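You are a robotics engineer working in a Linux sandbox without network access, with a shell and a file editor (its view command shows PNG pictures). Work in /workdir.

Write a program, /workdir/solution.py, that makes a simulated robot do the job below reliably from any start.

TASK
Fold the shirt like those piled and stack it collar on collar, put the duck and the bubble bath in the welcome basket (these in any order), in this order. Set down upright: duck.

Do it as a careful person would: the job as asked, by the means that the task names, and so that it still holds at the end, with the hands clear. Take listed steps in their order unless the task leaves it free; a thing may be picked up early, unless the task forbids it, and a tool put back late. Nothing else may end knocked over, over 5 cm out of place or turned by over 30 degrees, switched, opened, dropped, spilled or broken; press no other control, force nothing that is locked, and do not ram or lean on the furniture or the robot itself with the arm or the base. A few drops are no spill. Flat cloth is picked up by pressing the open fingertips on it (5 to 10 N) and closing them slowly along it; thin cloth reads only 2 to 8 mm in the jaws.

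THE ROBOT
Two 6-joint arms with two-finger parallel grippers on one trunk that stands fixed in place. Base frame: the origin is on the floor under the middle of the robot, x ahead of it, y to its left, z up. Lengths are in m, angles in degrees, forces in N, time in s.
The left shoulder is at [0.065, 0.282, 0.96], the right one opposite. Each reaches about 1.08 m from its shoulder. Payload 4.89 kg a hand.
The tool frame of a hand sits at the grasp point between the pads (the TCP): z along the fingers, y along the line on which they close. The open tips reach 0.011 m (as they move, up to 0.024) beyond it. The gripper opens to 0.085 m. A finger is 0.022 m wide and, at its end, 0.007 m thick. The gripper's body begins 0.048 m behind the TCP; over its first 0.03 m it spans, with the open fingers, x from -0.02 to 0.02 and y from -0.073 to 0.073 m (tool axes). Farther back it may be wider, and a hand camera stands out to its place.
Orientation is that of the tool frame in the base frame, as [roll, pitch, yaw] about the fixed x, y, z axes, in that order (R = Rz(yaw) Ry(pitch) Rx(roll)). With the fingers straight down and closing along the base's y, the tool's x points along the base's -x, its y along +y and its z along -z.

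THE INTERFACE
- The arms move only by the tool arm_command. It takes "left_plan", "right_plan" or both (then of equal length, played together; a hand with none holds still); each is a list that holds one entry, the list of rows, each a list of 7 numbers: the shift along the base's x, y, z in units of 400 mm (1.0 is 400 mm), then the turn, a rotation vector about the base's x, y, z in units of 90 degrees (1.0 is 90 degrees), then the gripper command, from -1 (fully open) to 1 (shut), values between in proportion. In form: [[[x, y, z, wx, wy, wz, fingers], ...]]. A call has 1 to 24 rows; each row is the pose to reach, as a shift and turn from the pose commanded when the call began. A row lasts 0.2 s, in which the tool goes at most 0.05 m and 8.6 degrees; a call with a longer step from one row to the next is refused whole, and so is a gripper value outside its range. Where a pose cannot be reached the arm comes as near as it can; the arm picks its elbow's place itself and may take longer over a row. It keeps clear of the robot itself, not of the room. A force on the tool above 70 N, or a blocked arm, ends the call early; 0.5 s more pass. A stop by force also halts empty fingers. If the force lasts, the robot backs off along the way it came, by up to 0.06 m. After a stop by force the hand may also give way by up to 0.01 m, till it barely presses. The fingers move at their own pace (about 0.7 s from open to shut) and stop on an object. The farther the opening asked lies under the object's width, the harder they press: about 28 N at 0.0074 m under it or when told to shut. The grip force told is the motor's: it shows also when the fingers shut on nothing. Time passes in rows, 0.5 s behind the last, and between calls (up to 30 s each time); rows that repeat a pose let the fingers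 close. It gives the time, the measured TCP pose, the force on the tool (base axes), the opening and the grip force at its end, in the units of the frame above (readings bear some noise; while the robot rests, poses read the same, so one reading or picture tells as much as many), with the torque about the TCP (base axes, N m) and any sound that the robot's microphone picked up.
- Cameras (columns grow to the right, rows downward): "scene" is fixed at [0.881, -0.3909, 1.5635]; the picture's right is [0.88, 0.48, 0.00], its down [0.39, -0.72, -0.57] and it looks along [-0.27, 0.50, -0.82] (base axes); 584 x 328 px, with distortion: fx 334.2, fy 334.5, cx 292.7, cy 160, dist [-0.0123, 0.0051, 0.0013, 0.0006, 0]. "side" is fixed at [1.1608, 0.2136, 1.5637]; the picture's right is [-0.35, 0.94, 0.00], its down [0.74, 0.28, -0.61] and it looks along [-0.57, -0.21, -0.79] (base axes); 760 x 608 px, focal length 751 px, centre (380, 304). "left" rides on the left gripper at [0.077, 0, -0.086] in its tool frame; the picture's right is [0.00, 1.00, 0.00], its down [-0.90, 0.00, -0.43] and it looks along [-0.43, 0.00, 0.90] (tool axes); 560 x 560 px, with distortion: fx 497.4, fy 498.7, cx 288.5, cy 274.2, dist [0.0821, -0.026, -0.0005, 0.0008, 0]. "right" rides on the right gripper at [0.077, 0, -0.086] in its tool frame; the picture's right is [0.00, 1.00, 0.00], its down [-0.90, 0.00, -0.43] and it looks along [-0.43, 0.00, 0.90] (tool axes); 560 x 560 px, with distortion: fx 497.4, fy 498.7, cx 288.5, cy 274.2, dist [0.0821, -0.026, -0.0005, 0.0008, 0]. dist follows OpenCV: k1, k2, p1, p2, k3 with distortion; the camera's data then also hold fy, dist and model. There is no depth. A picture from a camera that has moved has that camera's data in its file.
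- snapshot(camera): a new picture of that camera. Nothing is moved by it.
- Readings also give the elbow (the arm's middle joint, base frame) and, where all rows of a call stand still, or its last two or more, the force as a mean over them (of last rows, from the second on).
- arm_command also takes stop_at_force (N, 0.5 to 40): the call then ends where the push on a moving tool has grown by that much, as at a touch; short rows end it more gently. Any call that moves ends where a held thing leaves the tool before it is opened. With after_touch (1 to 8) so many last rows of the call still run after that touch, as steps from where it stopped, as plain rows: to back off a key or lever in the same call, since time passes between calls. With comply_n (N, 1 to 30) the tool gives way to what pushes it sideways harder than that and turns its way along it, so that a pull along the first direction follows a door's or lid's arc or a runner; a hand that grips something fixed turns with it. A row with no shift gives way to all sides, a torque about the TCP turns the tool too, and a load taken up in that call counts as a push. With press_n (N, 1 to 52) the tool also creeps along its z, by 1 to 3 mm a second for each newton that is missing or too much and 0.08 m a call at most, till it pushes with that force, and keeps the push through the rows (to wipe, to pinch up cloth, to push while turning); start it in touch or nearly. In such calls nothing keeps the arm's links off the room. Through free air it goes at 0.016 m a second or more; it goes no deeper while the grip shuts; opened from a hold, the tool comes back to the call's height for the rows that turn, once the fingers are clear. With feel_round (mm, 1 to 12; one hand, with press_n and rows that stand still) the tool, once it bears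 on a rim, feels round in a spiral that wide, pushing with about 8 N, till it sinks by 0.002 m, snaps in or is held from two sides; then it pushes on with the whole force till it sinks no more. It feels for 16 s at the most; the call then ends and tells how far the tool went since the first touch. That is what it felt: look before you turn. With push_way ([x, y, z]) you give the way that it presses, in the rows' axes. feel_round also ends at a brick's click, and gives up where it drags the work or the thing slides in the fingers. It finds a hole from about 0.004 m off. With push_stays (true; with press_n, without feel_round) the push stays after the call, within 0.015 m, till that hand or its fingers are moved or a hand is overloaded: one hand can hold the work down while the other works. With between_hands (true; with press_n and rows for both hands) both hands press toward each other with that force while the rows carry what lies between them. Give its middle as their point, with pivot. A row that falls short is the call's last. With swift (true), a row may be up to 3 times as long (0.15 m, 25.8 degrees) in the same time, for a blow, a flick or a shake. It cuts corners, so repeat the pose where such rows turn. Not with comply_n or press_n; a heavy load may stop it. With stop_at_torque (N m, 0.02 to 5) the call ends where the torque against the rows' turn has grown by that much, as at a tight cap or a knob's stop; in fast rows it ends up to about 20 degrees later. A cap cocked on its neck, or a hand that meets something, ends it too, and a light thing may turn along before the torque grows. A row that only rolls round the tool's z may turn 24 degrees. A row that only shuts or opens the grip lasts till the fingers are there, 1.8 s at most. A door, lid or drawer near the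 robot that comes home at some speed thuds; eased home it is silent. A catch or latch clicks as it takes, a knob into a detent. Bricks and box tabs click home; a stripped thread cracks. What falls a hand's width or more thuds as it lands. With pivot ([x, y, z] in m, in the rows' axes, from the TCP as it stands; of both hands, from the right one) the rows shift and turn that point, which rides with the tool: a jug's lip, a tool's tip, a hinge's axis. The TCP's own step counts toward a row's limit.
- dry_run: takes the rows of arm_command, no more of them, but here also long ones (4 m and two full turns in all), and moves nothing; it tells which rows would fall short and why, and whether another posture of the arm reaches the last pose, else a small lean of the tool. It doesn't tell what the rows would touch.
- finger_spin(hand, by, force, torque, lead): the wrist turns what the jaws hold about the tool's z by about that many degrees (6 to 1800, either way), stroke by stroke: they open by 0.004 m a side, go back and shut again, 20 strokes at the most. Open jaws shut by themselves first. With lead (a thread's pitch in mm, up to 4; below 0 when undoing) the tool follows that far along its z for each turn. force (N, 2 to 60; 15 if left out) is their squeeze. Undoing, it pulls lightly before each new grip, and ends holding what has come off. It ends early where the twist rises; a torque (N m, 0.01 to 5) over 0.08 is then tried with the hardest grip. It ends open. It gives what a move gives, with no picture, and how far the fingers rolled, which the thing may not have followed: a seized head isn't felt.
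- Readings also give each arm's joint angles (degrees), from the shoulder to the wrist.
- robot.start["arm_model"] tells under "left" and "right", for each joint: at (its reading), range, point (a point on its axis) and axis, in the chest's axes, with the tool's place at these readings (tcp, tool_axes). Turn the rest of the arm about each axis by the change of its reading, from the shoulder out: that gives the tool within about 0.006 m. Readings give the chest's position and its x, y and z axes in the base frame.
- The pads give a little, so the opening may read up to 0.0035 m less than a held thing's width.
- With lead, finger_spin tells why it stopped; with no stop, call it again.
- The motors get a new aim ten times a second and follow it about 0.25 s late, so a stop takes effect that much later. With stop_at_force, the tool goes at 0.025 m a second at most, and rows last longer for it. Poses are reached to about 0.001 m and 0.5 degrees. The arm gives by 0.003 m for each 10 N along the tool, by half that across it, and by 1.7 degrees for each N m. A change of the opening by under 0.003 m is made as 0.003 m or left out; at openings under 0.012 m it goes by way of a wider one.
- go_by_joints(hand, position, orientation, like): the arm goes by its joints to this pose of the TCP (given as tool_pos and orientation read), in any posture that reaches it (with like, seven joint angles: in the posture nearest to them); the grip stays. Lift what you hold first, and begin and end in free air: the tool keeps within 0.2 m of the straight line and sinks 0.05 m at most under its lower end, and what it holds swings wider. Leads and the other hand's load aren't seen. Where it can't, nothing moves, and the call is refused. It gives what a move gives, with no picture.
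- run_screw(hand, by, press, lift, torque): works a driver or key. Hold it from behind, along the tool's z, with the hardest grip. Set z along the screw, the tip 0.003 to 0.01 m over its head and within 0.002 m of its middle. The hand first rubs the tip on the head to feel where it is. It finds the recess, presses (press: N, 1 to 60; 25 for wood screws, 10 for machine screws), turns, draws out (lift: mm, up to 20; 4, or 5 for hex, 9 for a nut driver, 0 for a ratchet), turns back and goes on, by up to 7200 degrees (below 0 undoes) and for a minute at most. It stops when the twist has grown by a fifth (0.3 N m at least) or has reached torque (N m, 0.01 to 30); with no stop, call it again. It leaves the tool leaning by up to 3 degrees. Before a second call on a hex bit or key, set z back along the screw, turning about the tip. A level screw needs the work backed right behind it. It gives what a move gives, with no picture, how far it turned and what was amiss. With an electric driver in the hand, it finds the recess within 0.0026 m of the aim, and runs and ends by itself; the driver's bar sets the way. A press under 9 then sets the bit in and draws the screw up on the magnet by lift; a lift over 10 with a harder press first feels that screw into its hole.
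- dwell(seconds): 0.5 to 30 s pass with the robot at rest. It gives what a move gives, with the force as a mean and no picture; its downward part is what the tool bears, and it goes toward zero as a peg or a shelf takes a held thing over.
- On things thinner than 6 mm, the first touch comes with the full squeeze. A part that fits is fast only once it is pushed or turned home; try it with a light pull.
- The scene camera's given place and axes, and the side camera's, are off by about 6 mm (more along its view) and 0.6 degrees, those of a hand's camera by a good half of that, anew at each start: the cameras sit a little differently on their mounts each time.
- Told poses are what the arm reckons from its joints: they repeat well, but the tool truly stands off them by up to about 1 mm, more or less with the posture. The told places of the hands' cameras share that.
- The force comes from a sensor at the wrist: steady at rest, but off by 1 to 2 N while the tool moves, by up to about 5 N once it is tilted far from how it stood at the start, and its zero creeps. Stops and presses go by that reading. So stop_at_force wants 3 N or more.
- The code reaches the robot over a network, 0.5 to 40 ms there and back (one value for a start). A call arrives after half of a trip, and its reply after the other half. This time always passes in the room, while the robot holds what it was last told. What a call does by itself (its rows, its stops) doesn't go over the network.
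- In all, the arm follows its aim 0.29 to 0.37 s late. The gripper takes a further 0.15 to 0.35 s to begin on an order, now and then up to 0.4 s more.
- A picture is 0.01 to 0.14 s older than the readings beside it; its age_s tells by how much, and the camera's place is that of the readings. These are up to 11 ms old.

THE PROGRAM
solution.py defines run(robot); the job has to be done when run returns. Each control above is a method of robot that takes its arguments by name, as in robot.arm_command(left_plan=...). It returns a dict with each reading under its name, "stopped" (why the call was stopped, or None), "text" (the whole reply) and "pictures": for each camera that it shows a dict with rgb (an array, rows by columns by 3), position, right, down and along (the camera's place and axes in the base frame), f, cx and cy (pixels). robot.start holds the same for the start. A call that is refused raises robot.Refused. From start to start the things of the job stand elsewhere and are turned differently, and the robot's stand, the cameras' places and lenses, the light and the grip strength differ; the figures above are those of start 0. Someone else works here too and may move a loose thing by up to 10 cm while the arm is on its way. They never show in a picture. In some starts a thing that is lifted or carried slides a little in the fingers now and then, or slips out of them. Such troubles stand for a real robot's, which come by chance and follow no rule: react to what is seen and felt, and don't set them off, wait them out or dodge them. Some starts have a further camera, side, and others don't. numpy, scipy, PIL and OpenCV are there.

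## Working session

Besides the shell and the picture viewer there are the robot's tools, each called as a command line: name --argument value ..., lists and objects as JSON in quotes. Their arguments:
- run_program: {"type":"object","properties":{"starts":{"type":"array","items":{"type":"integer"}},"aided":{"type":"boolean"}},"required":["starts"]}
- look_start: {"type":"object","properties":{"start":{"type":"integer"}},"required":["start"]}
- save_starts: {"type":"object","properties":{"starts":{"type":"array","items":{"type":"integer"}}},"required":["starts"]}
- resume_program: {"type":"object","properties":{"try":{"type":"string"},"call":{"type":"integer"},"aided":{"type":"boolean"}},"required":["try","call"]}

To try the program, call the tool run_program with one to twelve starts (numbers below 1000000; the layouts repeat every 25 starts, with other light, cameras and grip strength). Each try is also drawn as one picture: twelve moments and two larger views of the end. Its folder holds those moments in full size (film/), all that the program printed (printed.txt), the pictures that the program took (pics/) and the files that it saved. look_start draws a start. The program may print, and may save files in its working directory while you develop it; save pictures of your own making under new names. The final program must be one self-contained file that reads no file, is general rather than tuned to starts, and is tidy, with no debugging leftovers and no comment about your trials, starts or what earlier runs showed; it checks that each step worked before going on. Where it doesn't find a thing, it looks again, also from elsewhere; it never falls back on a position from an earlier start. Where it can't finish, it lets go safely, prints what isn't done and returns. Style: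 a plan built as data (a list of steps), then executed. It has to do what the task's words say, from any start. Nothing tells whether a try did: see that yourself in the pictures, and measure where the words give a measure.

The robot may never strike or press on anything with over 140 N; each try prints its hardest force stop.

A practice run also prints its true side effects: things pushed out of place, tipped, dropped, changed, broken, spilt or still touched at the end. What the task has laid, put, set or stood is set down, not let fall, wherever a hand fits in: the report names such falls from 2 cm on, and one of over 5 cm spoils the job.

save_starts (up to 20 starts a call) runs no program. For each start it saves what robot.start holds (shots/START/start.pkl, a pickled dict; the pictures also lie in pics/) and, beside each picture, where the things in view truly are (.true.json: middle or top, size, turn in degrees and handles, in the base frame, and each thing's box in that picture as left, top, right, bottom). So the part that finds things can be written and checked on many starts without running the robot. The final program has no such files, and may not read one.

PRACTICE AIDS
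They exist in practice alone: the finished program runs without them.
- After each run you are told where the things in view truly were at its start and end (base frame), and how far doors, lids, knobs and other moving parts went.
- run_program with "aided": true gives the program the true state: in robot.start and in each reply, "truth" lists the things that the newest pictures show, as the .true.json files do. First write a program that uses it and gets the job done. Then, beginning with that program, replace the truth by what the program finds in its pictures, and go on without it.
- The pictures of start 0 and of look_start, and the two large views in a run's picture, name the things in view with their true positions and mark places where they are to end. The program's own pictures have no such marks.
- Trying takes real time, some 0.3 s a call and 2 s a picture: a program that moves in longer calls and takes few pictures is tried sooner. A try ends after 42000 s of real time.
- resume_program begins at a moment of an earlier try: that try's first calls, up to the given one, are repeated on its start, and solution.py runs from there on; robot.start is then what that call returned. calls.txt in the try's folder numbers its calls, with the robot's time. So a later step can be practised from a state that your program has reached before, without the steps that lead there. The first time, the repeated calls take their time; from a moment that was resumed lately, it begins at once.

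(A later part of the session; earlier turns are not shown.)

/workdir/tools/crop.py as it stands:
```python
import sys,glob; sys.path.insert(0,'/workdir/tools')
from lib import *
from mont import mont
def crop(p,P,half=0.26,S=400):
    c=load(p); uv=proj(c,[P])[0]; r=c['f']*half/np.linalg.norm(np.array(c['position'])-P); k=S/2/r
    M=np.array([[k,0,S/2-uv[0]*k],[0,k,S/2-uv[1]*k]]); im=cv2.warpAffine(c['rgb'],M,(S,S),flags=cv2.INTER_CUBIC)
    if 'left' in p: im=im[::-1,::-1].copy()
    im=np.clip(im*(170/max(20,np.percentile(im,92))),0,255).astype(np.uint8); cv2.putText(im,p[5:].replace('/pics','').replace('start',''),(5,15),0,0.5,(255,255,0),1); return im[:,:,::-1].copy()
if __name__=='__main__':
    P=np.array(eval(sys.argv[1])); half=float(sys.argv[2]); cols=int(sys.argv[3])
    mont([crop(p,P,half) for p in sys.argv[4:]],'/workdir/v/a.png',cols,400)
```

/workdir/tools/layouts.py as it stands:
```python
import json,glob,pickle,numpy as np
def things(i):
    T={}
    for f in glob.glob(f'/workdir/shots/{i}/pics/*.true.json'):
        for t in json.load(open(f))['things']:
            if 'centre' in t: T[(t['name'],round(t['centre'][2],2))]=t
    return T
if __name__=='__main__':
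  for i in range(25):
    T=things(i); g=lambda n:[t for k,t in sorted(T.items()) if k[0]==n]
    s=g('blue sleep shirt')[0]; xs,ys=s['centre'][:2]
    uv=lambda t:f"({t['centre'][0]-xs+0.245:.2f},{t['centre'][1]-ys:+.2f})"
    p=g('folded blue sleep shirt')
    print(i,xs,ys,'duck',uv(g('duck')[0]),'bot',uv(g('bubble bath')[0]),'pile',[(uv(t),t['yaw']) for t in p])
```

```bash
cd /workdir && cat src/2_see.py && cat tools/tsee.py
```

```text
# ---------------------------------------------------------------- seeing

def project(picture, points):
    """The pixels at which points of the base frame show."""
    local = (points - picture['position']) @ np.array([picture['right'], picture['down'], picture['along']]).T
    x, y = (local[..., axis] / np.maximum(local[..., 2], 1e-3) for axis in (0, 1))
    k1, k2, p1, p2 = picture.get('dist', [0] * 5)[:4]
    r2 = np.minimum(x * x + y * y, 1.5)
    radial = 1 + k1 * r2 + k2 * r2 * r2
    u = x * radial + 2 * p2 * x * x + 2 * p1 * x * y + p2 * r2
    v = y * radial + 2 * p1 * y * y + 2 * p2 * x * y + p1 * r2
    return np.dstack([picture['f'] * u + picture['cx'], picture.get('fy', picture['f']) * v + picture['cy']])


def log_colours(picture):
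    """Log red/green, log blue/green and log green of each pixel, with the colour cast taken out."""
    logs = np.log(cv2.GaussianBlur(np.asarray(picture['rgb'], np.float32), (0, 0), 0.8) + 4)
    colours = np.dstack([logs[..., 0] - logs[..., 1], logs[..., 2] - logs[..., 1], logs[..., 1]])
    pale = colours[(np.abs(colours[..., 0] - colours[..., 1]) < 0.3) & (np.abs(colours[..., :2]).max(-1) < 0.25)]
    return colours - np.median(pale[pale[:, 2] >= np.percentile(pale[:, 2], 70)], axis=0)


class TopView:
    """A picture redrawn as a map of a level plane: rows run along a frame, columns to its left."""

    def __init__(self, picture, frame, reach, height, cell=0.001):
        self.frame, self.cell = frame, cell
        self.steps = cell * np.arange(-round(reach / cell), round(reach / cell) + 1)
        pixels = project(picture, frame.point(self.steps[:, None, None], self.steps[None, :, None], height))
        pixels = pixels.astype(np.float32)
        self.seen = ((pixels > 1) & (pixels < np.array(np.shape(picture['rgb'])[1::-1]) - 2)).all(-1)
        colours = cv2.remap(log_colours(picture), pixels, None, cv2.INTER_LINEAR)
        self.red, self.blue, self.light = np.moveaxis(colours, -1, 0)

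    def disc(self, diameter):
        return cv2.getStructuringElement(cv2.MORPH_ELLIPSE, (int(diameter / self.cell) | 1,) * 2)

    def cleaned(self, mask, gap, speck):
        """The mask with gaps closed and specks removed, each up to that size."""
        mask = cv2.morphologyEx((mask & self.seen & (self.light > -2.2)).astype(np.uint8),
                                cv2.MORPH_CLOSE, self.disc(gap))
        return cv2.morphologyEx(mask, cv2.MORPH_OPEN, self.disc(speck))

    def cloth(self):
        return self.cleaned((self.blue - self.red > 0.27) & (self.red < -0.05), 0.003, 0.005)

    def purple(self):
        return self.cleaned((self.red > 0.08) & (self.blue > 0.28), 0.005, 0.005)

    def yellow(self):
        return self.cleaned((self.blue + 2 * self.red < -0.7) & (self.red < 0.33) & (self.red > 0), 0.001, 0.009)

    def orange(self):
        return self.cleaned((self.red > 0.6) & (self.blue < 0), 0.001, 0.003)

    def wicker(self):
        return self.cleaned((self.red - self.blue > 0.45) & (self.red > 0.1), 0.009, 0.005)

    def outline(self, mask, least_area):
        """The rim of the largest patch as (along, left) points; None if that is too small or cut off."""
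        rims = cv2.findContours(mask, cv2.RETR_EXTERNAL, cv2.CHAIN_APPROX_NONE)[0]
        rim = max(rims, key=cv2.contourArea, default=None)
        if rim is None or cv2.contourArea(rim) * self.cell ** 2 < least_area:
            return None
        return self.steps[rim[:, 0, ::-1]]

    def shows_all(self, outline):
        cells = np.round((outline - self.steps[0]) / self.cell).astype(int)
        inner = cv2.erode(self.seen.astype(np.uint8), np.ones((5, 5)), borderValue=0)
        return inner[cells[:, 0], cells[:, 1]].mean() > 0.98


Rectangle = namedtuple('Rectangle', 'centre length width')


def fit_rectangle(frame, outline):
    """The box round an outline whose sides follow it most closely."""
    def box(turn):
        turned = outline @ np.array([unit(turn)[:2], unit(turn + 90)[:2]]).T
        low, high = turned.min(0), turned.max(0)
        misfit = np.minimum(np.minimum(turned - low, high - turned).min(1), 0.02).mean()
        return misfit, Rectangle(frame.moved(turn=turn).moved(*(low + high) / 2), *(high - low))
    return min(map(box, np.arange(-44, 45, 0.5)))[1]


def see_shirt(picture, near):
    """The open shirt as a frame at the middle of its hem, heading for the collar."""
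    view = TopView(picture, near, 0.5, 0.002, cell=0.002)
    outline = view.outline(cv2.morphologyEx(view.cloth(), cv2.MORPH_OPEN, np.ones((9, 9))), 0.07)
    if outline is None:
        return None
    body = fit_rectangle(near, outline[outline[:, 0] < outline[:, 0].min() + 0.18])
    return body.centre.moved(-body.length / 2) if 0.22 < body.width < 0.36 else None


def see_table_edge(picture, hem):
    """The x of the table's front edge: where the floor gives way to the bright top."""
    view = TopView(picture, Frame(hem.x, hem.y, 0.), 0.15, 0., cell=0.002)
    rows = view.seen[:, 25:-25].all(1) & (view.steps < -0.012)
    if rows.sum() < 10:
        return None
    profile = np.median(view.light[rows, 25:-25], axis=1)
    rise = profile[4:] - profile[:-4]
    return hem.x + view.steps[rows][2 + rise.argmax()] if rise.max() > 0.15 else None


def see_folded(picture, near, reach, height):
    """The rectangle of folded cloth that lies wholly in view."""
    view = TopView(picture, near, reach, height)
    cloth = view.cloth()
    patches = cv2.connectedComponents(cloth)[1]
    middle = patches[np.ix_(*[np.abs(view.steps) < 0.06] * 2)]
    if not middle.any():
        return None
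    outline = view.outline((patches == np.bincount(middle[middle > 0]).argmax()).astype(np.uint8), 0.02)
    return fit_rectangle(near, outline) if outline is not None and view.shows_all(outline) else None


def see_basket(picture, near):
    """The middle of the basket: wicker lies just inside its rim and none just outside."""
    view = TopView(picture, near, 0.36, BASKET_RIM, cell=0.002)
    offsets = view.steps[np.abs(view.steps) < BASKET_RADIUS + 0.02]
    beyond = np.hypot(*np.meshgrid(offsets, offsets)) - BASKET_RADIUS
    ring = (-np.sign(beyond) * (np.abs(beyond) < 0.016)).astype(np.float32)
    score = cv2.filter2D(view.wicker().astype(np.float32), -1, ring / (ring > 0).sum())
    if score.max() < 0.5:
        return None
    return near.moved(*view.steps[list(np.unravel_index(score.argmax(), score.shape))])


def ellipsoid(centre, radii):
    latitudes = np.radians(np.arange(-90, 91, 22.5))
    return np.array([np.cos(a) * unit(b) + np.sin(a) * UP for a in latitudes for b in range(0, 360, 20)]) * radii + centre


def drum(radius, low, high):
    return np.array([radius * unit(angle) + z * UP for z in (low, high) for angle in range(0, 360, 20)])


# A way in which a thing can rest: its roll about its own x, the height of its origin, and how it is
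# gripped there (the hand's yaw from the thing's, the height of the grasp, the width in the jaws).
Rest = namedtuple('Rest', 'roll height grip_yaw grip_height grip_width')
# parts: convex point sets, each with the index of its colour (None: not looked for).
Thing = namedtuple('Thing', 'name colours parts rests height radius round')
Sighting = namedtuple('Sighting', 'frame rest floor')

DUCK = Thing(
    'duck', (TopView.yellow, TopView.orange),
    [(0, ellipsoid([0, 0, 0], [0.027, 0.022, 0.016])), (0, ellipsoid([0.011, 0, 0.024], [0.0135] * 3)),
     (0, ellipsoid([-0.025, 0, 0.009], [0.006] * 3)), (1, ellipsoid([0.026, 0, 0.022], [0.006, 0.006, 0.004]))],
    [Rest(0, 0.016, 0, 0.031, 0.045), Rest(110, 0.021, 90, 0.03, 0.055), Rest(-110, 0.021, 90, 0.03, 0.055)],
    height=0.054, radius=0.031, round=False)
BOTTLE = Thing(
    'bubble bath', (TopView.purple,),
    [(0, drum(0.0165, -0.046, -0.034)), (None, drum(0.0168, -0.034, 0.003)), (0, drum(0.0165, 0.003, 0.021)),
     (0, drum(0.0105, 0.021, 0.046))],
    [Rest(0, 0.046, 0, 0.06, 0.034), Rest(90, 0.017, 90, 0.028, 0.034)],
    height=0.092, radius=0.017, round=True)
TOILETRIES = (DUCK, BOTTLE)


def drawing(thing, rotation, origin, eye, cell):
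    """How a thing shows in a top view through its origin: a mask for each of its colours."""
    half = round(0.07 / cell)
    canvas = np.full((2 * half + 1,) * 2, 255, np.uint8)
    parts = [(colour, origin + rotation.apply(points)) for colour, points in thing.parts]
    for colour, points in sorted(parts, key=lambda part: -np.linalg.norm(part[1].mean(0) - eye)):
        flat = eye + (points - eye) * (origin[2] - eye[2]) / (points[:, 2:] - eye[2]) - origin
        hull = cv2.convexHull(np.int32(16 * (flat[:, 1::-1] / cell + half)))
        cv2.fillConvexPoly(canvas, hull, 255 if colour is None else colour, shift=4)
    return [np.float32(canvas == colour) for colour in range(len(thing.colours))]


def see_thing(picture, thing, near, reach, basket):
    """Where and how a thing rests: the pose whose drawing best matches the colours seen."""
    view = TopView(picture, Frame(near.x, near.y, 0.), reach, 0.6 * thing.height, cell=0.002)
    outline = view.outline(thing.colours[0](view), 0.0005)
    if outline is None:
        return None
    patch = view.frame.moved(*outline.mean(0))
    floor = BASKET_FLOOR if patch.distance(basket) < BASKET_RADIUS else 0.
    best_score, best = 0.45, None
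    for rest in thing.rests:
        view = TopView(picture, patch, 0.115, floor + rest.height)
        origin = patch.point(up=floor + rest.height)
        seen = [np.float32(colour(view)) for colour in thing.colours]
        for yaw in [0] if thing.round and not rest.roll else range(0, 360, 10):
            rotation = Rotation.from_euler('xz', [rest.roll, yaw], degrees=True)
            drawn = drawing(thing, rotation, origin, np.array(picture['position']), view.cell)
            shared = sum(weight * cv2.matchTemplate(a, b, cv2.TM_CCORR) for weight, a, b in zip((1, 2), seen, drawn))
            areas = sum(weight * (a.sum() + b.sum()) for weight, a, b in zip((1, 2), seen, drawn))
            score = 2 * shared.max() / areas
            if score > best_score:
                cells = np.array(np.unravel_index(shared.argmax(), shared.shape)) - len(shared) // 2
                best_score, best = score, Sighting(patch.moved(*cells * view.cell, turn=yaw), rest, floor)
    SCORE.append(best_score)
    return best
SCORE = []
import sys,glob,time; sys.path.insert(0,'/workdir/tools')
import lib
from layouts import things
exec(open('/workdir/src/1_base.py').read()+open('/workdir/src/2_see.py').read())
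def L(p):
    c=lib.load(p); c['position']=np.array(c['position']); return c
def S(s,t=None):
    if s is None: return 'NONE'
    d=(np.array(s.frame[:2])-t[:2])*1000
    return '(%+.0f %+.0f r%d y%s s%.2f)'%(*d,s.rest.roll,('%+d'%((s.frame.yaw-t[2]+180)%360-180) if len(t)>2 else ''),SCORE[-1])
if __name__=='__main__':
  for i in (0,1,2,3,4,5,6,7,8,9,13,16):
    T=things(i); g=lambda n:[t for k,t in sorted(T.items()) if k[0]==n][0]
    s=g('blue sleep shirt')['centre']; r=L(sorted(glob.glob(f'runs/022_start{i}/pics/*right.png'))[1]); f=[L(p) for p in sorted(glob.glob(f'runs/022_start{i}/pics/*left.png'))]
    h=see_shirt(r,Frame(0.85,-0.235,0)); e=h and see_table_edge(r,h); B=see_basket(f[1],Frame(s[0]-0.05,s[1]+0.36,0)); Bt=Frame(s[0]+0.005,s[1]+0.4,0)
    d=g('duck'); d=[*d['centre'][:2],d['yaw']-90]; b=g('bubble bath')['centre'][:2]; t0=time.time()
    print(i,'hem',h and np.round([1000*(h.x-s[0]+0.205),1000*(h.y-s[1]+0.0065),h.yaw],1),'edge',e and round(1000*(e-s[0]+0.245)),'bask',B and np.round([1000*(B.x-Bt.x),1000*(B.y-Bt.y)]),
      'D',*[S(see_thing(f[k],DUCK,Bt,0.35,Bt),d) for k in (1,2,3,5,11)],'B',*[S(see_thing(f[k],BOTTLE,Bt,0.35,Bt),b) for k in (6,8,11)],round(time.time()-t0,1))
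```

```bash
cd /workdir && cat exp/slay.py exp/pile.py exp/e13.py && cat tools/lib.py tools/layouts.py
```

```text
def slay(b, robot, e=0.03, hr=0.21, de=0.0, dh=0.0, w=0.025, shift=(-0.01, 0.03), off=0.092):
    hem, a, l, yaw = shirt_frame(robot)
    PL, PR = hem+0.025*a+off*l, hem+0.355*a+off*l
    RL, RR = ori(yaw, 20, yaw), ori(yaw, 30, yaw)
    b.move(left=(PL+0.2*Z, RL, w), right=(PR+0.15*Z, RR, w))
    pinch(b, {'left': (PL, RL), 'right': (PR, RR)}, w, n=2)
    c = hem+shift[1]*l+shift[0]*a
    def at(s, h, lean=0, ds=0, dh=0):
        return dict(left=(c+0.025*a+s*l+h*Z, Rot.from_rotvec(-np.radians(lean)*a)*RL), right=(c+0.355*a+(s+ds)*l+(h+dh)*Z, RR))
    def path(*pts): return {h: [at(*p)[h] for p in pts] for h in ('left', 'right')}
    b.move(step=0.03, **path((0.07, 0.18, 10), (0.05, 0.335, 20)))
    b.move(step=0.025, **path((-0.09-e, hr, 20, -de, dh), (-0.02, 0.125, 20), (0.085, 0.033, 20)))
    b.grip(left=0.03, right=0.03)
    b.move(step=0.02, **at(0.11, 0.08, 20))
    return c, a, l, yaw

def piles(b, tag, at):
    b.move(right=([at[0]-0.03, max(at[1]+0.1, b.wall+0.215), 1.08], ori(0, 15, -90), 0.085))
    T = [t for t in b.snap('right')[0]['truth'] if t['name'].startswith('folded')]
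    T.sort(key=lambda t: -t['centre'][2]); print(tag, [(t['centre'][:2], t['yaw']+90) for t in T])
    return np.r_[T[0]['centre'][:2], TZ], T[0]['yaw']+90
def slide(b, P, py, Q, qy, z, n=6):
    R, R2 = ori(py+90, 25, py-90), ori(qy+90, 25, qy-90)
    b.move(right=(P+(z+0.09)*Z, R, 0.085)); b.move(right=(P+(z+0.035)*Z,)); b.move(step=0.005, stop_at_force=3, right=(P+(z-0.015)*Z,))
    h = (b.p['right'][2]-TZ)*Z
    b.move(step=0.02, turn=4, right=[(P+h, R)]*4+[(Q+h, R2)], press_n=n, push_way=[0, 0, -1])
    b.move(right=(b.p['right']+0.08*Z,))
def lay(b, M, yaw, S, sy, g=0.062, w=0.05, pitch=35, a0=0.12, h0=0.17, st=0.025, ll=45, lr=0, end=-0.088, ze=0.025, pull=0.002, up=0.265):
    def pose(O, y, x, z, p=0, e=0):
        a, l = axes(y)
        return {'left': (O+x*a+(g+e)*l+z*Z, about(l, -p)*ori(y+90, ll, y-90)), 'right': (O+x*a-(g+e)*l+z*Z, about(l, -p)*ori(y+90, lr, y+90))}
    def path(*ps): return {k: [p[k] for p in ps] for k in ('left', 'right')}
    p = pose(M, yaw, 0, 0.13)
    b.move(left=(p['left'][0]+[-0.08, 0.08, 0.05], p['left'][1], w), right=p['right']+(w,)); b.move(left=p['left'])
    pinch(b, pose(M, yaw, 0, 0.005), w, n=2)
    b.move(step=st, **path(pose(M, yaw, 0, 0.12, 0, pull), pose(M, yaw, 0, up, 0, pull), pose(S, sy, a0, up, 0, pull))); b.snap('side')
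    r = a0-0.02-end
    arc = [pose(S, sy, a0-0.02-r*np.sin(t), 0.04+ze+(h0-ze)*np.cos(t), pitch*t/(np.pi/2), pull) for t in np.radians([0, 22, 45, 68, 90])]
    b.move(step=st, **path(*arc[:3])); b.snap('side')
    b.move(step=st, **path(*arc[3:])); b.snap('side')
    b.grip(left=0.035, right=0.035)
    b.move(step=0.03, **path(pose(S, sy, end-0.06*np.sin(np.radians(pitch))-0.015, 0.04+ze+0.06*np.cos(np.radians(pitch)), pitch, 0.02), pose(S, sy, end-0.06, 0.2, pitch, 0.06)))
    b.move(left=([0.5, 0.1, 1.0], ori(90, 20, -90), 0.085))

def run(robot):
    b = Bot(robot); no = start_no(robot); b.wall = -0.66
    V = {19: dict(), 44: dict(pitch=55), 69: dict(w=0.035), 94: dict(g=0.07), 119: dict(h0=0.15), 144: dict(st=0.045), 169: dict(m=0.18, h0=0.16),
         194: dict(hr=0.215, dh=0.015), 219: dict(w=0.07, h0=0.16), 244: dict(g=0.052)}[no]
    m = V.pop('m', 0.19)
    c, a, l, yaw = slay(b, robot, hr=V.pop('hr', 0.21), dh=V.pop('dh', 0.005))
    b.move(left=([0.55, 0.15, 1.0], DOWN, 0.085), right=([0.70, c[1], 1.15], ori(0, 0), 0.085))
    C, yaw, size = rect_of(b.snap('right')[0]['pictures']['right'], c+0.2*a, 0.748, half=0.24)
    M = C+(m-size[0]/2)*axes(yaw)[0]
    P, py = piles(b, 'home', [0.768, -0.507])
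    slide(b, P, py, np.array([0.68, -0.372, TZ]), 15, 0.04)
    S, sy = piles(b, 'station', [0.68, -0.372])
    lay(b, M, yaw, S, sy, **V)
    S, sy = piles(b, 'laid', S)
    slide(b, S, sy, P, py, 0.06)
    piles(b, 'back', P)
import json,pickle,numpy as np,cv2
from scipy.spatial.transform import Rotation as Rot
def load(path):
    c=json.load(open(path[:-4]+'.json')); c['rgb']=cv2.imread(path)[:,:,::-1].copy(); return c
def KD(c): return np.array([[c['f'],0,c['cx']],[0,c.get('fy',c['f']),c['cy']],[0,0,1.]]),np.array(c.get('dist',[0]*5),float)
def axes(c): return np.array([c['right'],c['down'],c['along']])
def proj(c,P):
    P=np.asarray(P,float); q=(P.reshape(-1,3)-c['position'])@axes(c).T
    K,D=KD(c); z=np.maximum(q[:,2],1e-3); x=q[:,0]/z;y=q[:,1]/z; r=np.minimum(x*x+y*y,1.5)
    k=1+D[0]*r+D[1]*r*r
    u=x*k+2*D[2]*x*y+D[3]*(r+2*x*x); v=y*k+D[2]*(r+2*y*y)+2*D[3]*x*y
    return np.stack([K[0,0]*u+K[0,2],K[1,1]*v+K[1,2]],-1).reshape(P.shape[:-1]+(2,))
def ray(c,uv):
    K,D=KD(c); n=cv2.undistortPoints(np.asarray(uv,float).reshape(-1,1,2),K,D).reshape(-1,2)
    return np.c_[n,np.ones(len(n))]@axes(c)
def back(c,uv,z):
    d=ray(c,uv); p=np.array(c['position']); return p+d*((z-p[2])/d[:,2])[:,None]
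def ortho(c,x0,x1,y0,y1,z,res=0.001):
    xs=np.arange(x1,x0,-res); ys=np.arange(y1,y0,-res)
    P=np.stack(np.broadcast_arrays(xs[:,None],ys[None,:],z),-1)
    uv=proj(c,P).astype(np.float32)
    return cv2.remap(c['rgb'],uv[...,0],uv[...,1],cv2.INTER_LINEAR)
def grid(im,x0,x1,y0,y1,res=0.001,st=0.05):
    im=im.copy()
    for x in np.arange(np.ceil(x0/st)*st,x1,st):
        r=int(round((x1-x)/res)); im[r:r+1,::4]=(255,255,0); cv2.putText(im,f'{x:.2f}',(2,r-2),0,0.4,(255,255,0),1)
    for y in np.arange(np.ceil(y0/st)*st,y1,st):
        r=int(round((y1-y)/res)); im[::4,r:r+1]=(255,255,0); cv2.putText(im,f'{y:.2f}',(r+2,12),0,0.4,(255,255,0),1)
    return im
class Arm:
    def __init__(s,m,chest=(0,0,0.96)):
        k=[0,1,3,4,5,6]
        s.at=np.radians(m['at'])[k]; s.pt=np.array(m['point'])[k]+chest; s.ax=np.array(m['axis'])[k]; s.ax/=np.linalg.norm(s.ax,axis=1)[:,None]
        s.rng=np.radians(m['range'])[k]; s.tcp=np.array(m['tcp'])+chest; s.R0=Rot.from_matrix(np.array(m['tool_axes']).T).as_matrix()
    def fk(s,q):
        R=np.eye(3);t=np.zeros(3);P=[];A=[]
        for i in range(6):
            P.append(R@s.pt[i]+t);A.append(R@s.ax[i])
            r=cv2.Rodrigues(s.ax[i]*(q[i]-s.at[i]))[0]; t=t+R@(s.pt[i]-r@s.pt[i]); R=R@r
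        return R@s.tcp+t,R@s.R0,np.array(P),np.array(A)
    def ik(s,p,R,q=None,n=60):
        q=s.at.copy() if q is None else q.copy(); R=R.as_matrix()
        for _ in range(n):
            t,M,P,A=s.fk(q); e=np.r_[p-t,0.3*cv2.Rodrigues(R@M.T)[0].ravel()]
            if np.linalg.norm(e)<1e-4: break
            J=np.r_[np.cross(A,t-P).T,0.3*A.T]
            dq=J.T@np.linalg.solve(J@J.T+1e-4*np.eye(6),e); m=np.abs(dq).max()
            q=np.clip(q+dq*min(1,0.3/m),s.rng[:,0],s.rng[:,1])
        return q,np.linalg.norm(e)
def arms(i=0):
    d=pickle.load(open(f'/workdir/shots/{i}/start.pkl','rb')); return {h:Arm(d['arm_model'][h]) for h in('left','right')}
def ori(yaw=0., tilt=0., head=0.):
    h = np.radians(head)
    return Rot.from_rotvec(np.radians(tilt)*np.array([np.sin(h), -np.cos(h), 0]))*Rot.from_euler('z', yaw, degrees=True)*Rot.from_euler('xyz',[180,0,180],degrees=True)
import json,glob,pickle,numpy as np
def things(i):
    T={}
    for f in glob.glob(f'/workdir/shots/{i}/pics/*.true.json'):
        for t in json.load(open(f))['things']:
            if 'centre' in t: T[(t['name'],round(t['centre'][2],2))]=t
    return T
if __name__=='__main__':
  for i in range(25):
    T=things(i); g=lambda n:[t for k,t in sorted(T.items()) if k[0]==n]
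    s=g('blue sleep shirt')[0]; xs,ys=s['centre'][:2]
    uv=lambda t:f"({t['centre'][0]-xs+0.245:.2f},{t['centre'][1]-ys:+.2f})"
    p=g('folded blue sleep shirt')
    print(i,xs,ys,'duck',uv(g('duck')[0]),'bot',uv(g('bubble bath')[0]),'pile',[(uv(t),t['yaw']) for t in p])
```

```bash
cd /workdir && python3 tools/layouts.py; ls runs/020_start19 runs/020_start19/pics runs/020_start19/film; cat exp/e16.py; cat tools/last.py tools/mont.py
```

```text
0 0.845 -0.185 duck (0.18,+0.20) bot (0.10,+0.40) pile []
1 0.895 -0.335 duck (0.09,+0.45) bot (0.07,+0.34) pile [('(0.15,-0.32)', -84.0), ('(0.14,-0.32)', -82.0)]
2 0.895 -0.335 duck (0.09,+0.44) bot (0.11,+0.29) pile []
3 0.895 -0.235 duck (0.09,+0.38) bot (0.14,+0.25) pile []
4 0.845 -0.185 duck (0.09,+0.36) bot (0.24,+0.25) pile []
5 0.895 -0.235 duck (0.08,+0.26) bot (0.09,+0.43) pile []
6 0.895 -0.285 duck (0.09,+0.31) bot (0.06,+0.47) pile [('(0.18,-0.34)', -94.0), ('(0.17,-0.34)', -91.0)]
7 0.845 -0.135 duck (0.06,+0.19) bot (0.10,+0.48) pile []
8 0.845 -0.235 duck (0.07,+0.41) bot (0.10,+0.24) pile []
9 0.895 -0.235 duck (0.10,+0.49) bot (0.14,+0.18) pile []
10 0.845 -0.285 duck (0.08,+0.47) bot (0.08,+0.32) pile [('(0.16,-0.34)', -72.0)]
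11 0.895 -0.285 duck (0.06,+0.26) bot (0.05,+0.45) pile [('(0.15,-0.35)', -86.0), ('(0.14,-0.35)', -83.0)]
12 0.845 -0.185 duck (0.06,+0.43) bot (0.04,+0.35) pile []
13 0.895 -0.335 duck (0.01,+0.42) bot (0.07,+0.29) pile []
14 0.845 -0.185 duck (0.09,+0.45) bot (0.07,+0.18) pile []
15 0.895 -0.185 duck (0.09,+0.42) bot (0.07,+0.32) pile []
16 0.895 -0.135 duck (0.10,+0.35) bot (0.09,+0.51) pile []
17 0.895 -0.285 duck (0.09,+0.47) bot (0.15,+0.26) pile []
18 0.845 -0.185 duck (0.08,+0.45) bot (0.09,+0.28) pile [('(0.18,-0.33)', -92.0), ('(0.17,-0.33)', -90.0)]
19 0.845 -0.185 duck (0.09,+0.46) bot (0.06,+0.38) pile []
20 0.845 -0.335 duck (0.06,+0.49) bot (0.09,+0.37) pile []
21 0.895 -0.285 duck (0.20,+0.21) bot (0.10,+0.43) pile []
22 0.845 -0.285 duck (0.06,+0.47) bot (0.20,+0.23) pile []
23 0.895 -0.285 duck (0.07,+0.49) bot (0.08,+0.41) pile []
24 0.895 -0.285 duck (0.05,+0.42) bot (0.17,+0.21) pile [('(0.17,-0.34)', -89.0), ('(0.17,-0.33)', -87.0)]
runs/020_start19:
calls.txt
film
film.png
pics
printed.txt
solution.py

runs/020_start19/film:
00_0s.png
01_6s.png
02_24s.png
03_29s.png
04_34s.png
05_48s.png
06_53s.png
07_68s.png
08_74s.png
09_80s.png
10_94s.png
11_94s.png

runs/020_start19/pics:
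000_left.json
000_left.png
000_right.json
000_right.png
000_scene.json
000_scene.png
000_side.json
000_side.png
015_right.json
015_right.png
017_right.json
017_right.png
026_right.json
026_right.png
037_side.json
037_side.png
040_side.json
040_side.png
042_side.json
042_side.png
049_right.json
049_right.png
058_right.json
058_right.png

def true(b, name):
    T = [t for t in b.snap('left')[0]['truth'] if t['name'] == name and 'centre' in t]
    return T[0] if T else None
def run(robot):
    b = Bot(robot); hem, a, l, yaw = shirt_frame(robot); ys = hem[1]+0.0065; xs = hem[0]+0.205; no = start_no(robot)
    B = np.array([xs+0.005, ys+0.40, 0.747]); home = ([xs-0.19, ys+0.36, 1.15], ori(0), 0.085)
    V = {4: ([-0.16, -0.06], 0.13, ori(90)), 5: ([-0.095, 0], 0.13, ori(90)), 6: ([-0.115, 0], 0.13, ori(90)), 7: ([-0.16, -0.1], 0.075, ori(90, 70, 0)), 8: ([0, 0], 0.13, ori(90, 60, 0)), 16: ([-0.02, 0], 0.13, ori(90, 55, -90))}[no]
    for name, zg, w in (('duck', 0.031, 0.045), ('bubble bath', 0.06, 0.034)):
        b.move(left=home); t = true(b, name); c = np.array(t['centre'])
        y = (t['yaw']-90+45) % 180-45 if name == 'duck' else 90
        b.move(left=[(np.r_[c[:2], TZ+0.14], ori(y), 0.07), (np.r_[c[:2], TZ+zg],)]); b.grip(left=w-0.006); print(b.last['left_width'], b.last['left_gripper_force'])
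        b.move(left=(np.r_[c[:2], TZ+zg+0.13],))
        G = np.r_[B[:2]+V[0], TZ+V[1]] if name == 'duck' else np.r_[B[:2]+[-0.13, -0.17], TZ+0.15]
        b.move(left=[(G+0.04*Z, V[2] if name == 'duck' else ori(90, 3*(no % 5), 0)), (G,)]); b.grip(left=0.085); b.move(left=(G+0.1*Z,))
        b.move(left=home); t = true(b, name); print(name, t and (t['centre'], t['tilt'], t['yaw']))
        if t:
            for y in (90, 0): b.move(left=(np.r_[t['centre'][:2], TZ+0.15]+0.02*axes(y)[0], ori(y))); true(b, name)
import sys,glob; sys.path.insert(0,'/workdir/tools')
from lib import *
from mont import mont
from crop import crop
from top import view
# last.py "[(k,x,y),...]" runs...: top views from the k-th last right picture of each run
ims=[]; S=400; spec=eval(sys.argv[1]); cols=int(sys.argv[2])
for r in sys.argv[3:]:
    for s in spec:
        cam=s[3] if len(s)>3 else 'right'
        f=sorted(glob.glob(r+f'/pics/*{cam}.png'))
        if len(f)<s[0]: ims.append(np.zeros((S,S,3),np.uint8)); continue
        p=f[-s[0]]
        if cam!='right': ims.append(crop(p,np.array([s[1],s[2],0.86]),0.2,S)); continue
        im,b=view(p,0.79,0.15,0.3/S,s[1:3]); im=np.clip(im*(160/np.percentile(im,90)),0,255).astype(np.uint8); im=grid(im,*b,0.3/S)[:S,:S,::-1].copy()
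        cv2.putText(im,r[5:].replace('start',''),(40,S-8),0,0.6,(255,255,255),2); ims.append(im)
mont(ims,'/workdir/v/a.png',cols,S)
import sys,cv2,numpy as np
def mont(files,out,cols=4,w=480,label=True):
    ims=[]
    for f in files:
        im=cv2.imread(f) if isinstance(f,str) else f
        h=int(im.shape[0]*w/im.shape[1]); im=cv2.resize(im,(w,h),interpolation=cv2.INTER_AREA)
        if label and isinstance(f,str): cv2.putText(im,f[-28:],(4,14),0,0.45,(0,255,255),1)
        ims.append(im)
    H=max(i.shape[0] for i in ims); rows=(len(ims)+cols-1)//cols
    o=np.zeros((rows*H,cols*w,3),np.uint8)
    for k,i in enumerate(ims): o[k//cols*H:k//cols*H+i.shape[0],k%cols*w:(k%cols+1)*w]=i
    cv2.imwrite(out,o)
if __name__=='__main__':
    mont(sys.argv[4:],sys.argv[1],int(sys.argv[2]),int(sys.argv[3]))
```

View /workdir/start0/pics/000_side.png

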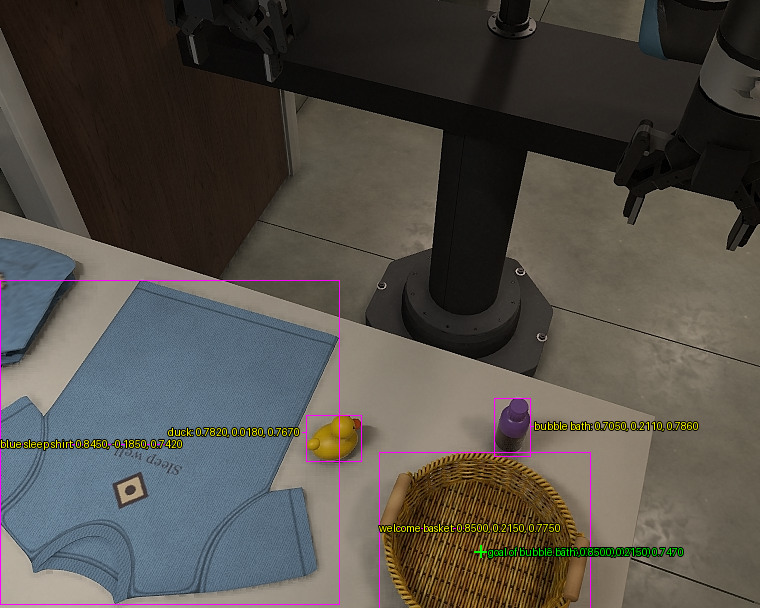

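View /workdir/runs/020_start144/film.png

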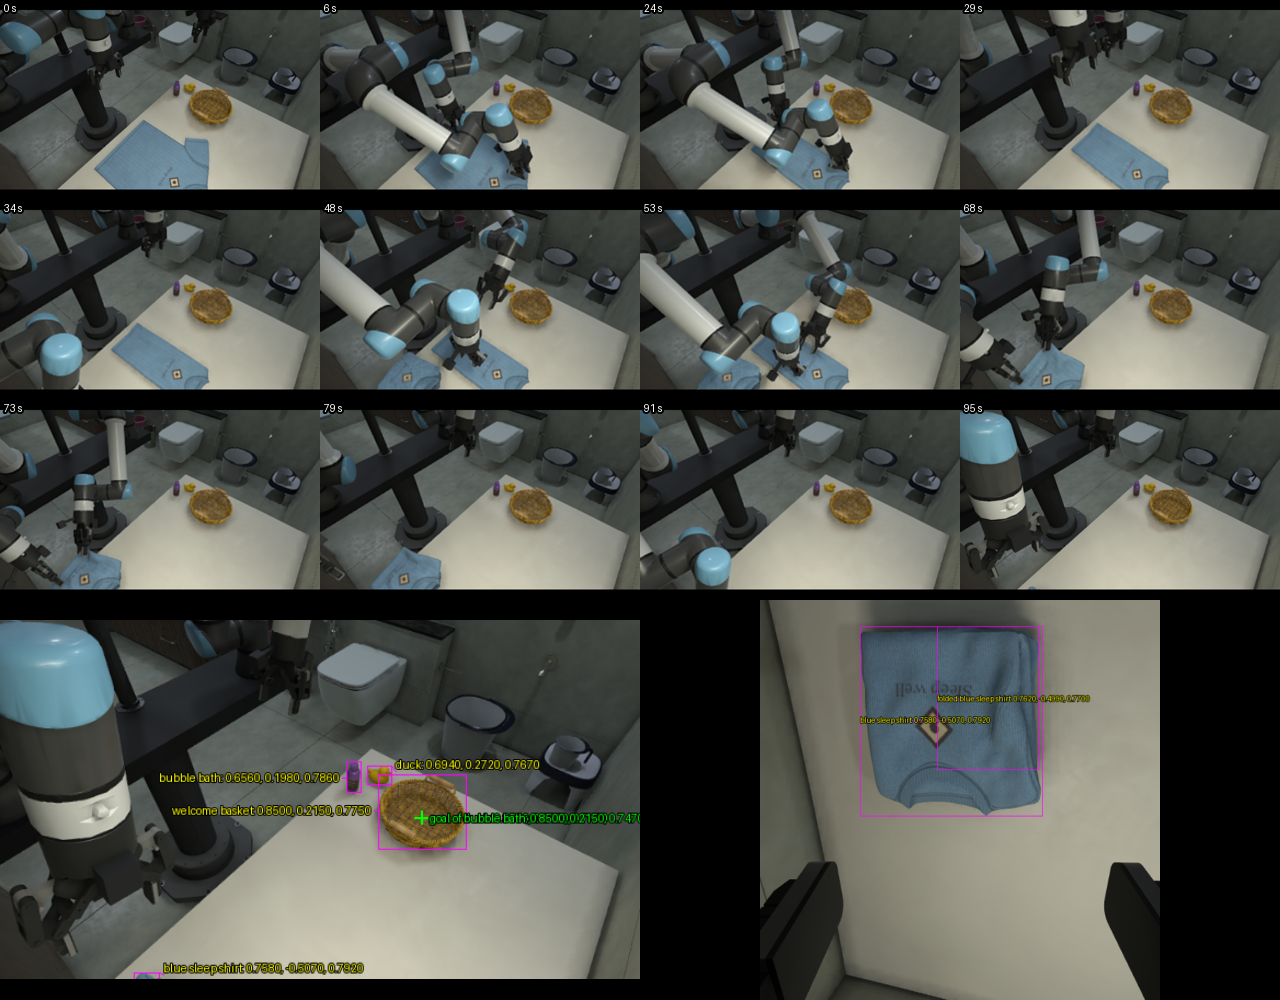

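```bash
cd /workdir && cat runs/020_start144/printed.txt; cat runs/020_start144/calls.txt | cut -c1-150; cat exp/common.py; python3 tools/last.py "[(2,0.68,-0.372),(1,0.768,-0.507)]" 4 runs/020_start*
```

```text
w [0.0048, 0.0039]
rect [ 0.831 -0.147] 3.0 [0.397 0.174] fill 0.94
home [([0.768, -0.507], 2.0), ([0.775, -0.513], -1.0)]
station [([0.683, -0.376], 11.0), ([0.691, -0.378], 8.0)]
w [0.0081, 0.0073]
STOPPED 75.4 row 7 (right hand): the arm was blocked (forearm on something outside
laid [([0.682, -0.374], 11.0), ([0.689, -0.377], 9.0)]
back [([0.762, -0.499], 2.0), ([0.769, -0.505], 0.0)]
1 3.7 s arm_command
2 6.0 s arm_command
3 7.4 s arm_command
4 8.8 s arm_command
5 15.4 s arm_command
6 19.3 s arm_command
7 24.1 s arm_command
8 25.5 s arm_command
9 26.7 s arm_command
10 29.3 s arm_command
11 29.3 s snapshot
12 31.3 s arm_command
13 31.4 s snapshot
14 34.5 s arm_command
15 35.5 s arm_command
16 37.0 s arm_command
17 40.2 s arm_command
18 41.3 s arm_command
19 44.7 s arm_command
20 44.7 s snapshot
21 47.9 s arm_command
22 50.0 s arm_command
23 51.8 s arm_command
24 53.3 s arm_command
25 54.9 s arm_command
26 62.3 s arm_command
27 65.5 s arm_command
28 65.5 s snapshot
29 68.2 s arm_command
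30 68.2 s snapshot
31 69.6 s arm_command
32 69.6 s snapshot
33 73.3 s arm_command
34 75.4 s arm_command
35 78.6 s arm_command
36 81.8 s arm_command
37 81.8 s snapshot
38 85.1 s arm_command
39 86.1 s arm_command
40 88.4 s arm_command
41 91.4 s arm_command
42 92.4 s arm_command
43 95.4 s arm_command
44 95.5 s snapshot

Z = np.array([0, 0, 1.]); TZ = 0.74
def shirt_frame(robot):
    t = [t for t in robot.start['truth'] if t['name'] == 'blue sleep shirt'][0]
    oc = np.array(t['own_corners']); hem = (oc[0]+oc[1])/2; a = np.array(t['neck'])-hem; a[2] = 0; a /= np.linalg.norm(a); hem[2] = TZ
    return hem, a, np.cross(Z, a), np.degrees(np.arctan2(a[1], a[0]))
def variant(robot, table):
    key = {0.6135: 18, 0.6884: 7, 0.6368: 8, 0.541: 22, 0.631: 1, 0.5516: 3, 0.5557: 5, 0.621: 6, 0.5384: 9, 0.5389: 10, 0.6176: 15, 0.5837: 20, 0.5999: 0, 0.6333: 16}
    x = robot.start['left_tool_pos'][0]
    return table[key[min(key, key=lambda k: abs(k-x))]]
def pinch(b, spots, w=0.025, n=6):
    """spots: hand -> (point on the surface, R)"""
    b.move(**{h: (p+0.036*Z, R, w) for h, (p, R) in spots.items()})
    for h, (p, R) in spots.items():
        b.move(step=0.005, stop_at_force=4, **{h: (p+0.005*Z,)})
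    b.rows({h: [(b.p[h], b.R[h], w)]*2+[(b.p[h], b.R[h], w*(1-(i+1)/n)) for i in range(n)] for h in spots}, press_n=7, push_way=[0, 0, -1]); print('w', [b.last[h+'_width'] for h in spots])
    for h in spots: b.R[h] = spots[h][1]
def about(axis, deg): return Rot.from_rotvec(np.radians(deg)*np.asarray(axis, float))
def edge_grip(yaw, skew, pitch):
    """tool that holds the bundle's near edge; pitch 0: bundle level, 90: hanging"""
    flat = about([0, 1, 0], -90)*about([1, 0, 0], -skew)*ori(90)
    return about(Z, yaw)*about([0, 1, 0], pitch)*flat
def look_at(eye, target, hint):
    """tool pose that puts the hand camera at eye, looking at target; hint: about where the camera sits from the tool axis"""
    v = np.array(target, float)-eye; v /= np.linalg.norm(v)
    u = np.array(hint, float); u -= (u@v)*v; u /= np.linalg.norm(u)
    x, z = 0.903*u-0.43*v, 0.43*u+0.903*v
    R = Rot.from_matrix(np.array([x, np.cross(z, x), z]).T)
    return np.array(eye)-R.apply([0.077, 0, -0.086]), R
def pop():
    import os, glob
    for f in sorted(glob.glob('/workdir/q/*.todo')):
        try: os.rename(f, f[:-5]+'.done')
        except OSError: continue
        v = eval(open(f[:-5]+'.done').read()); print(v); return v
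```

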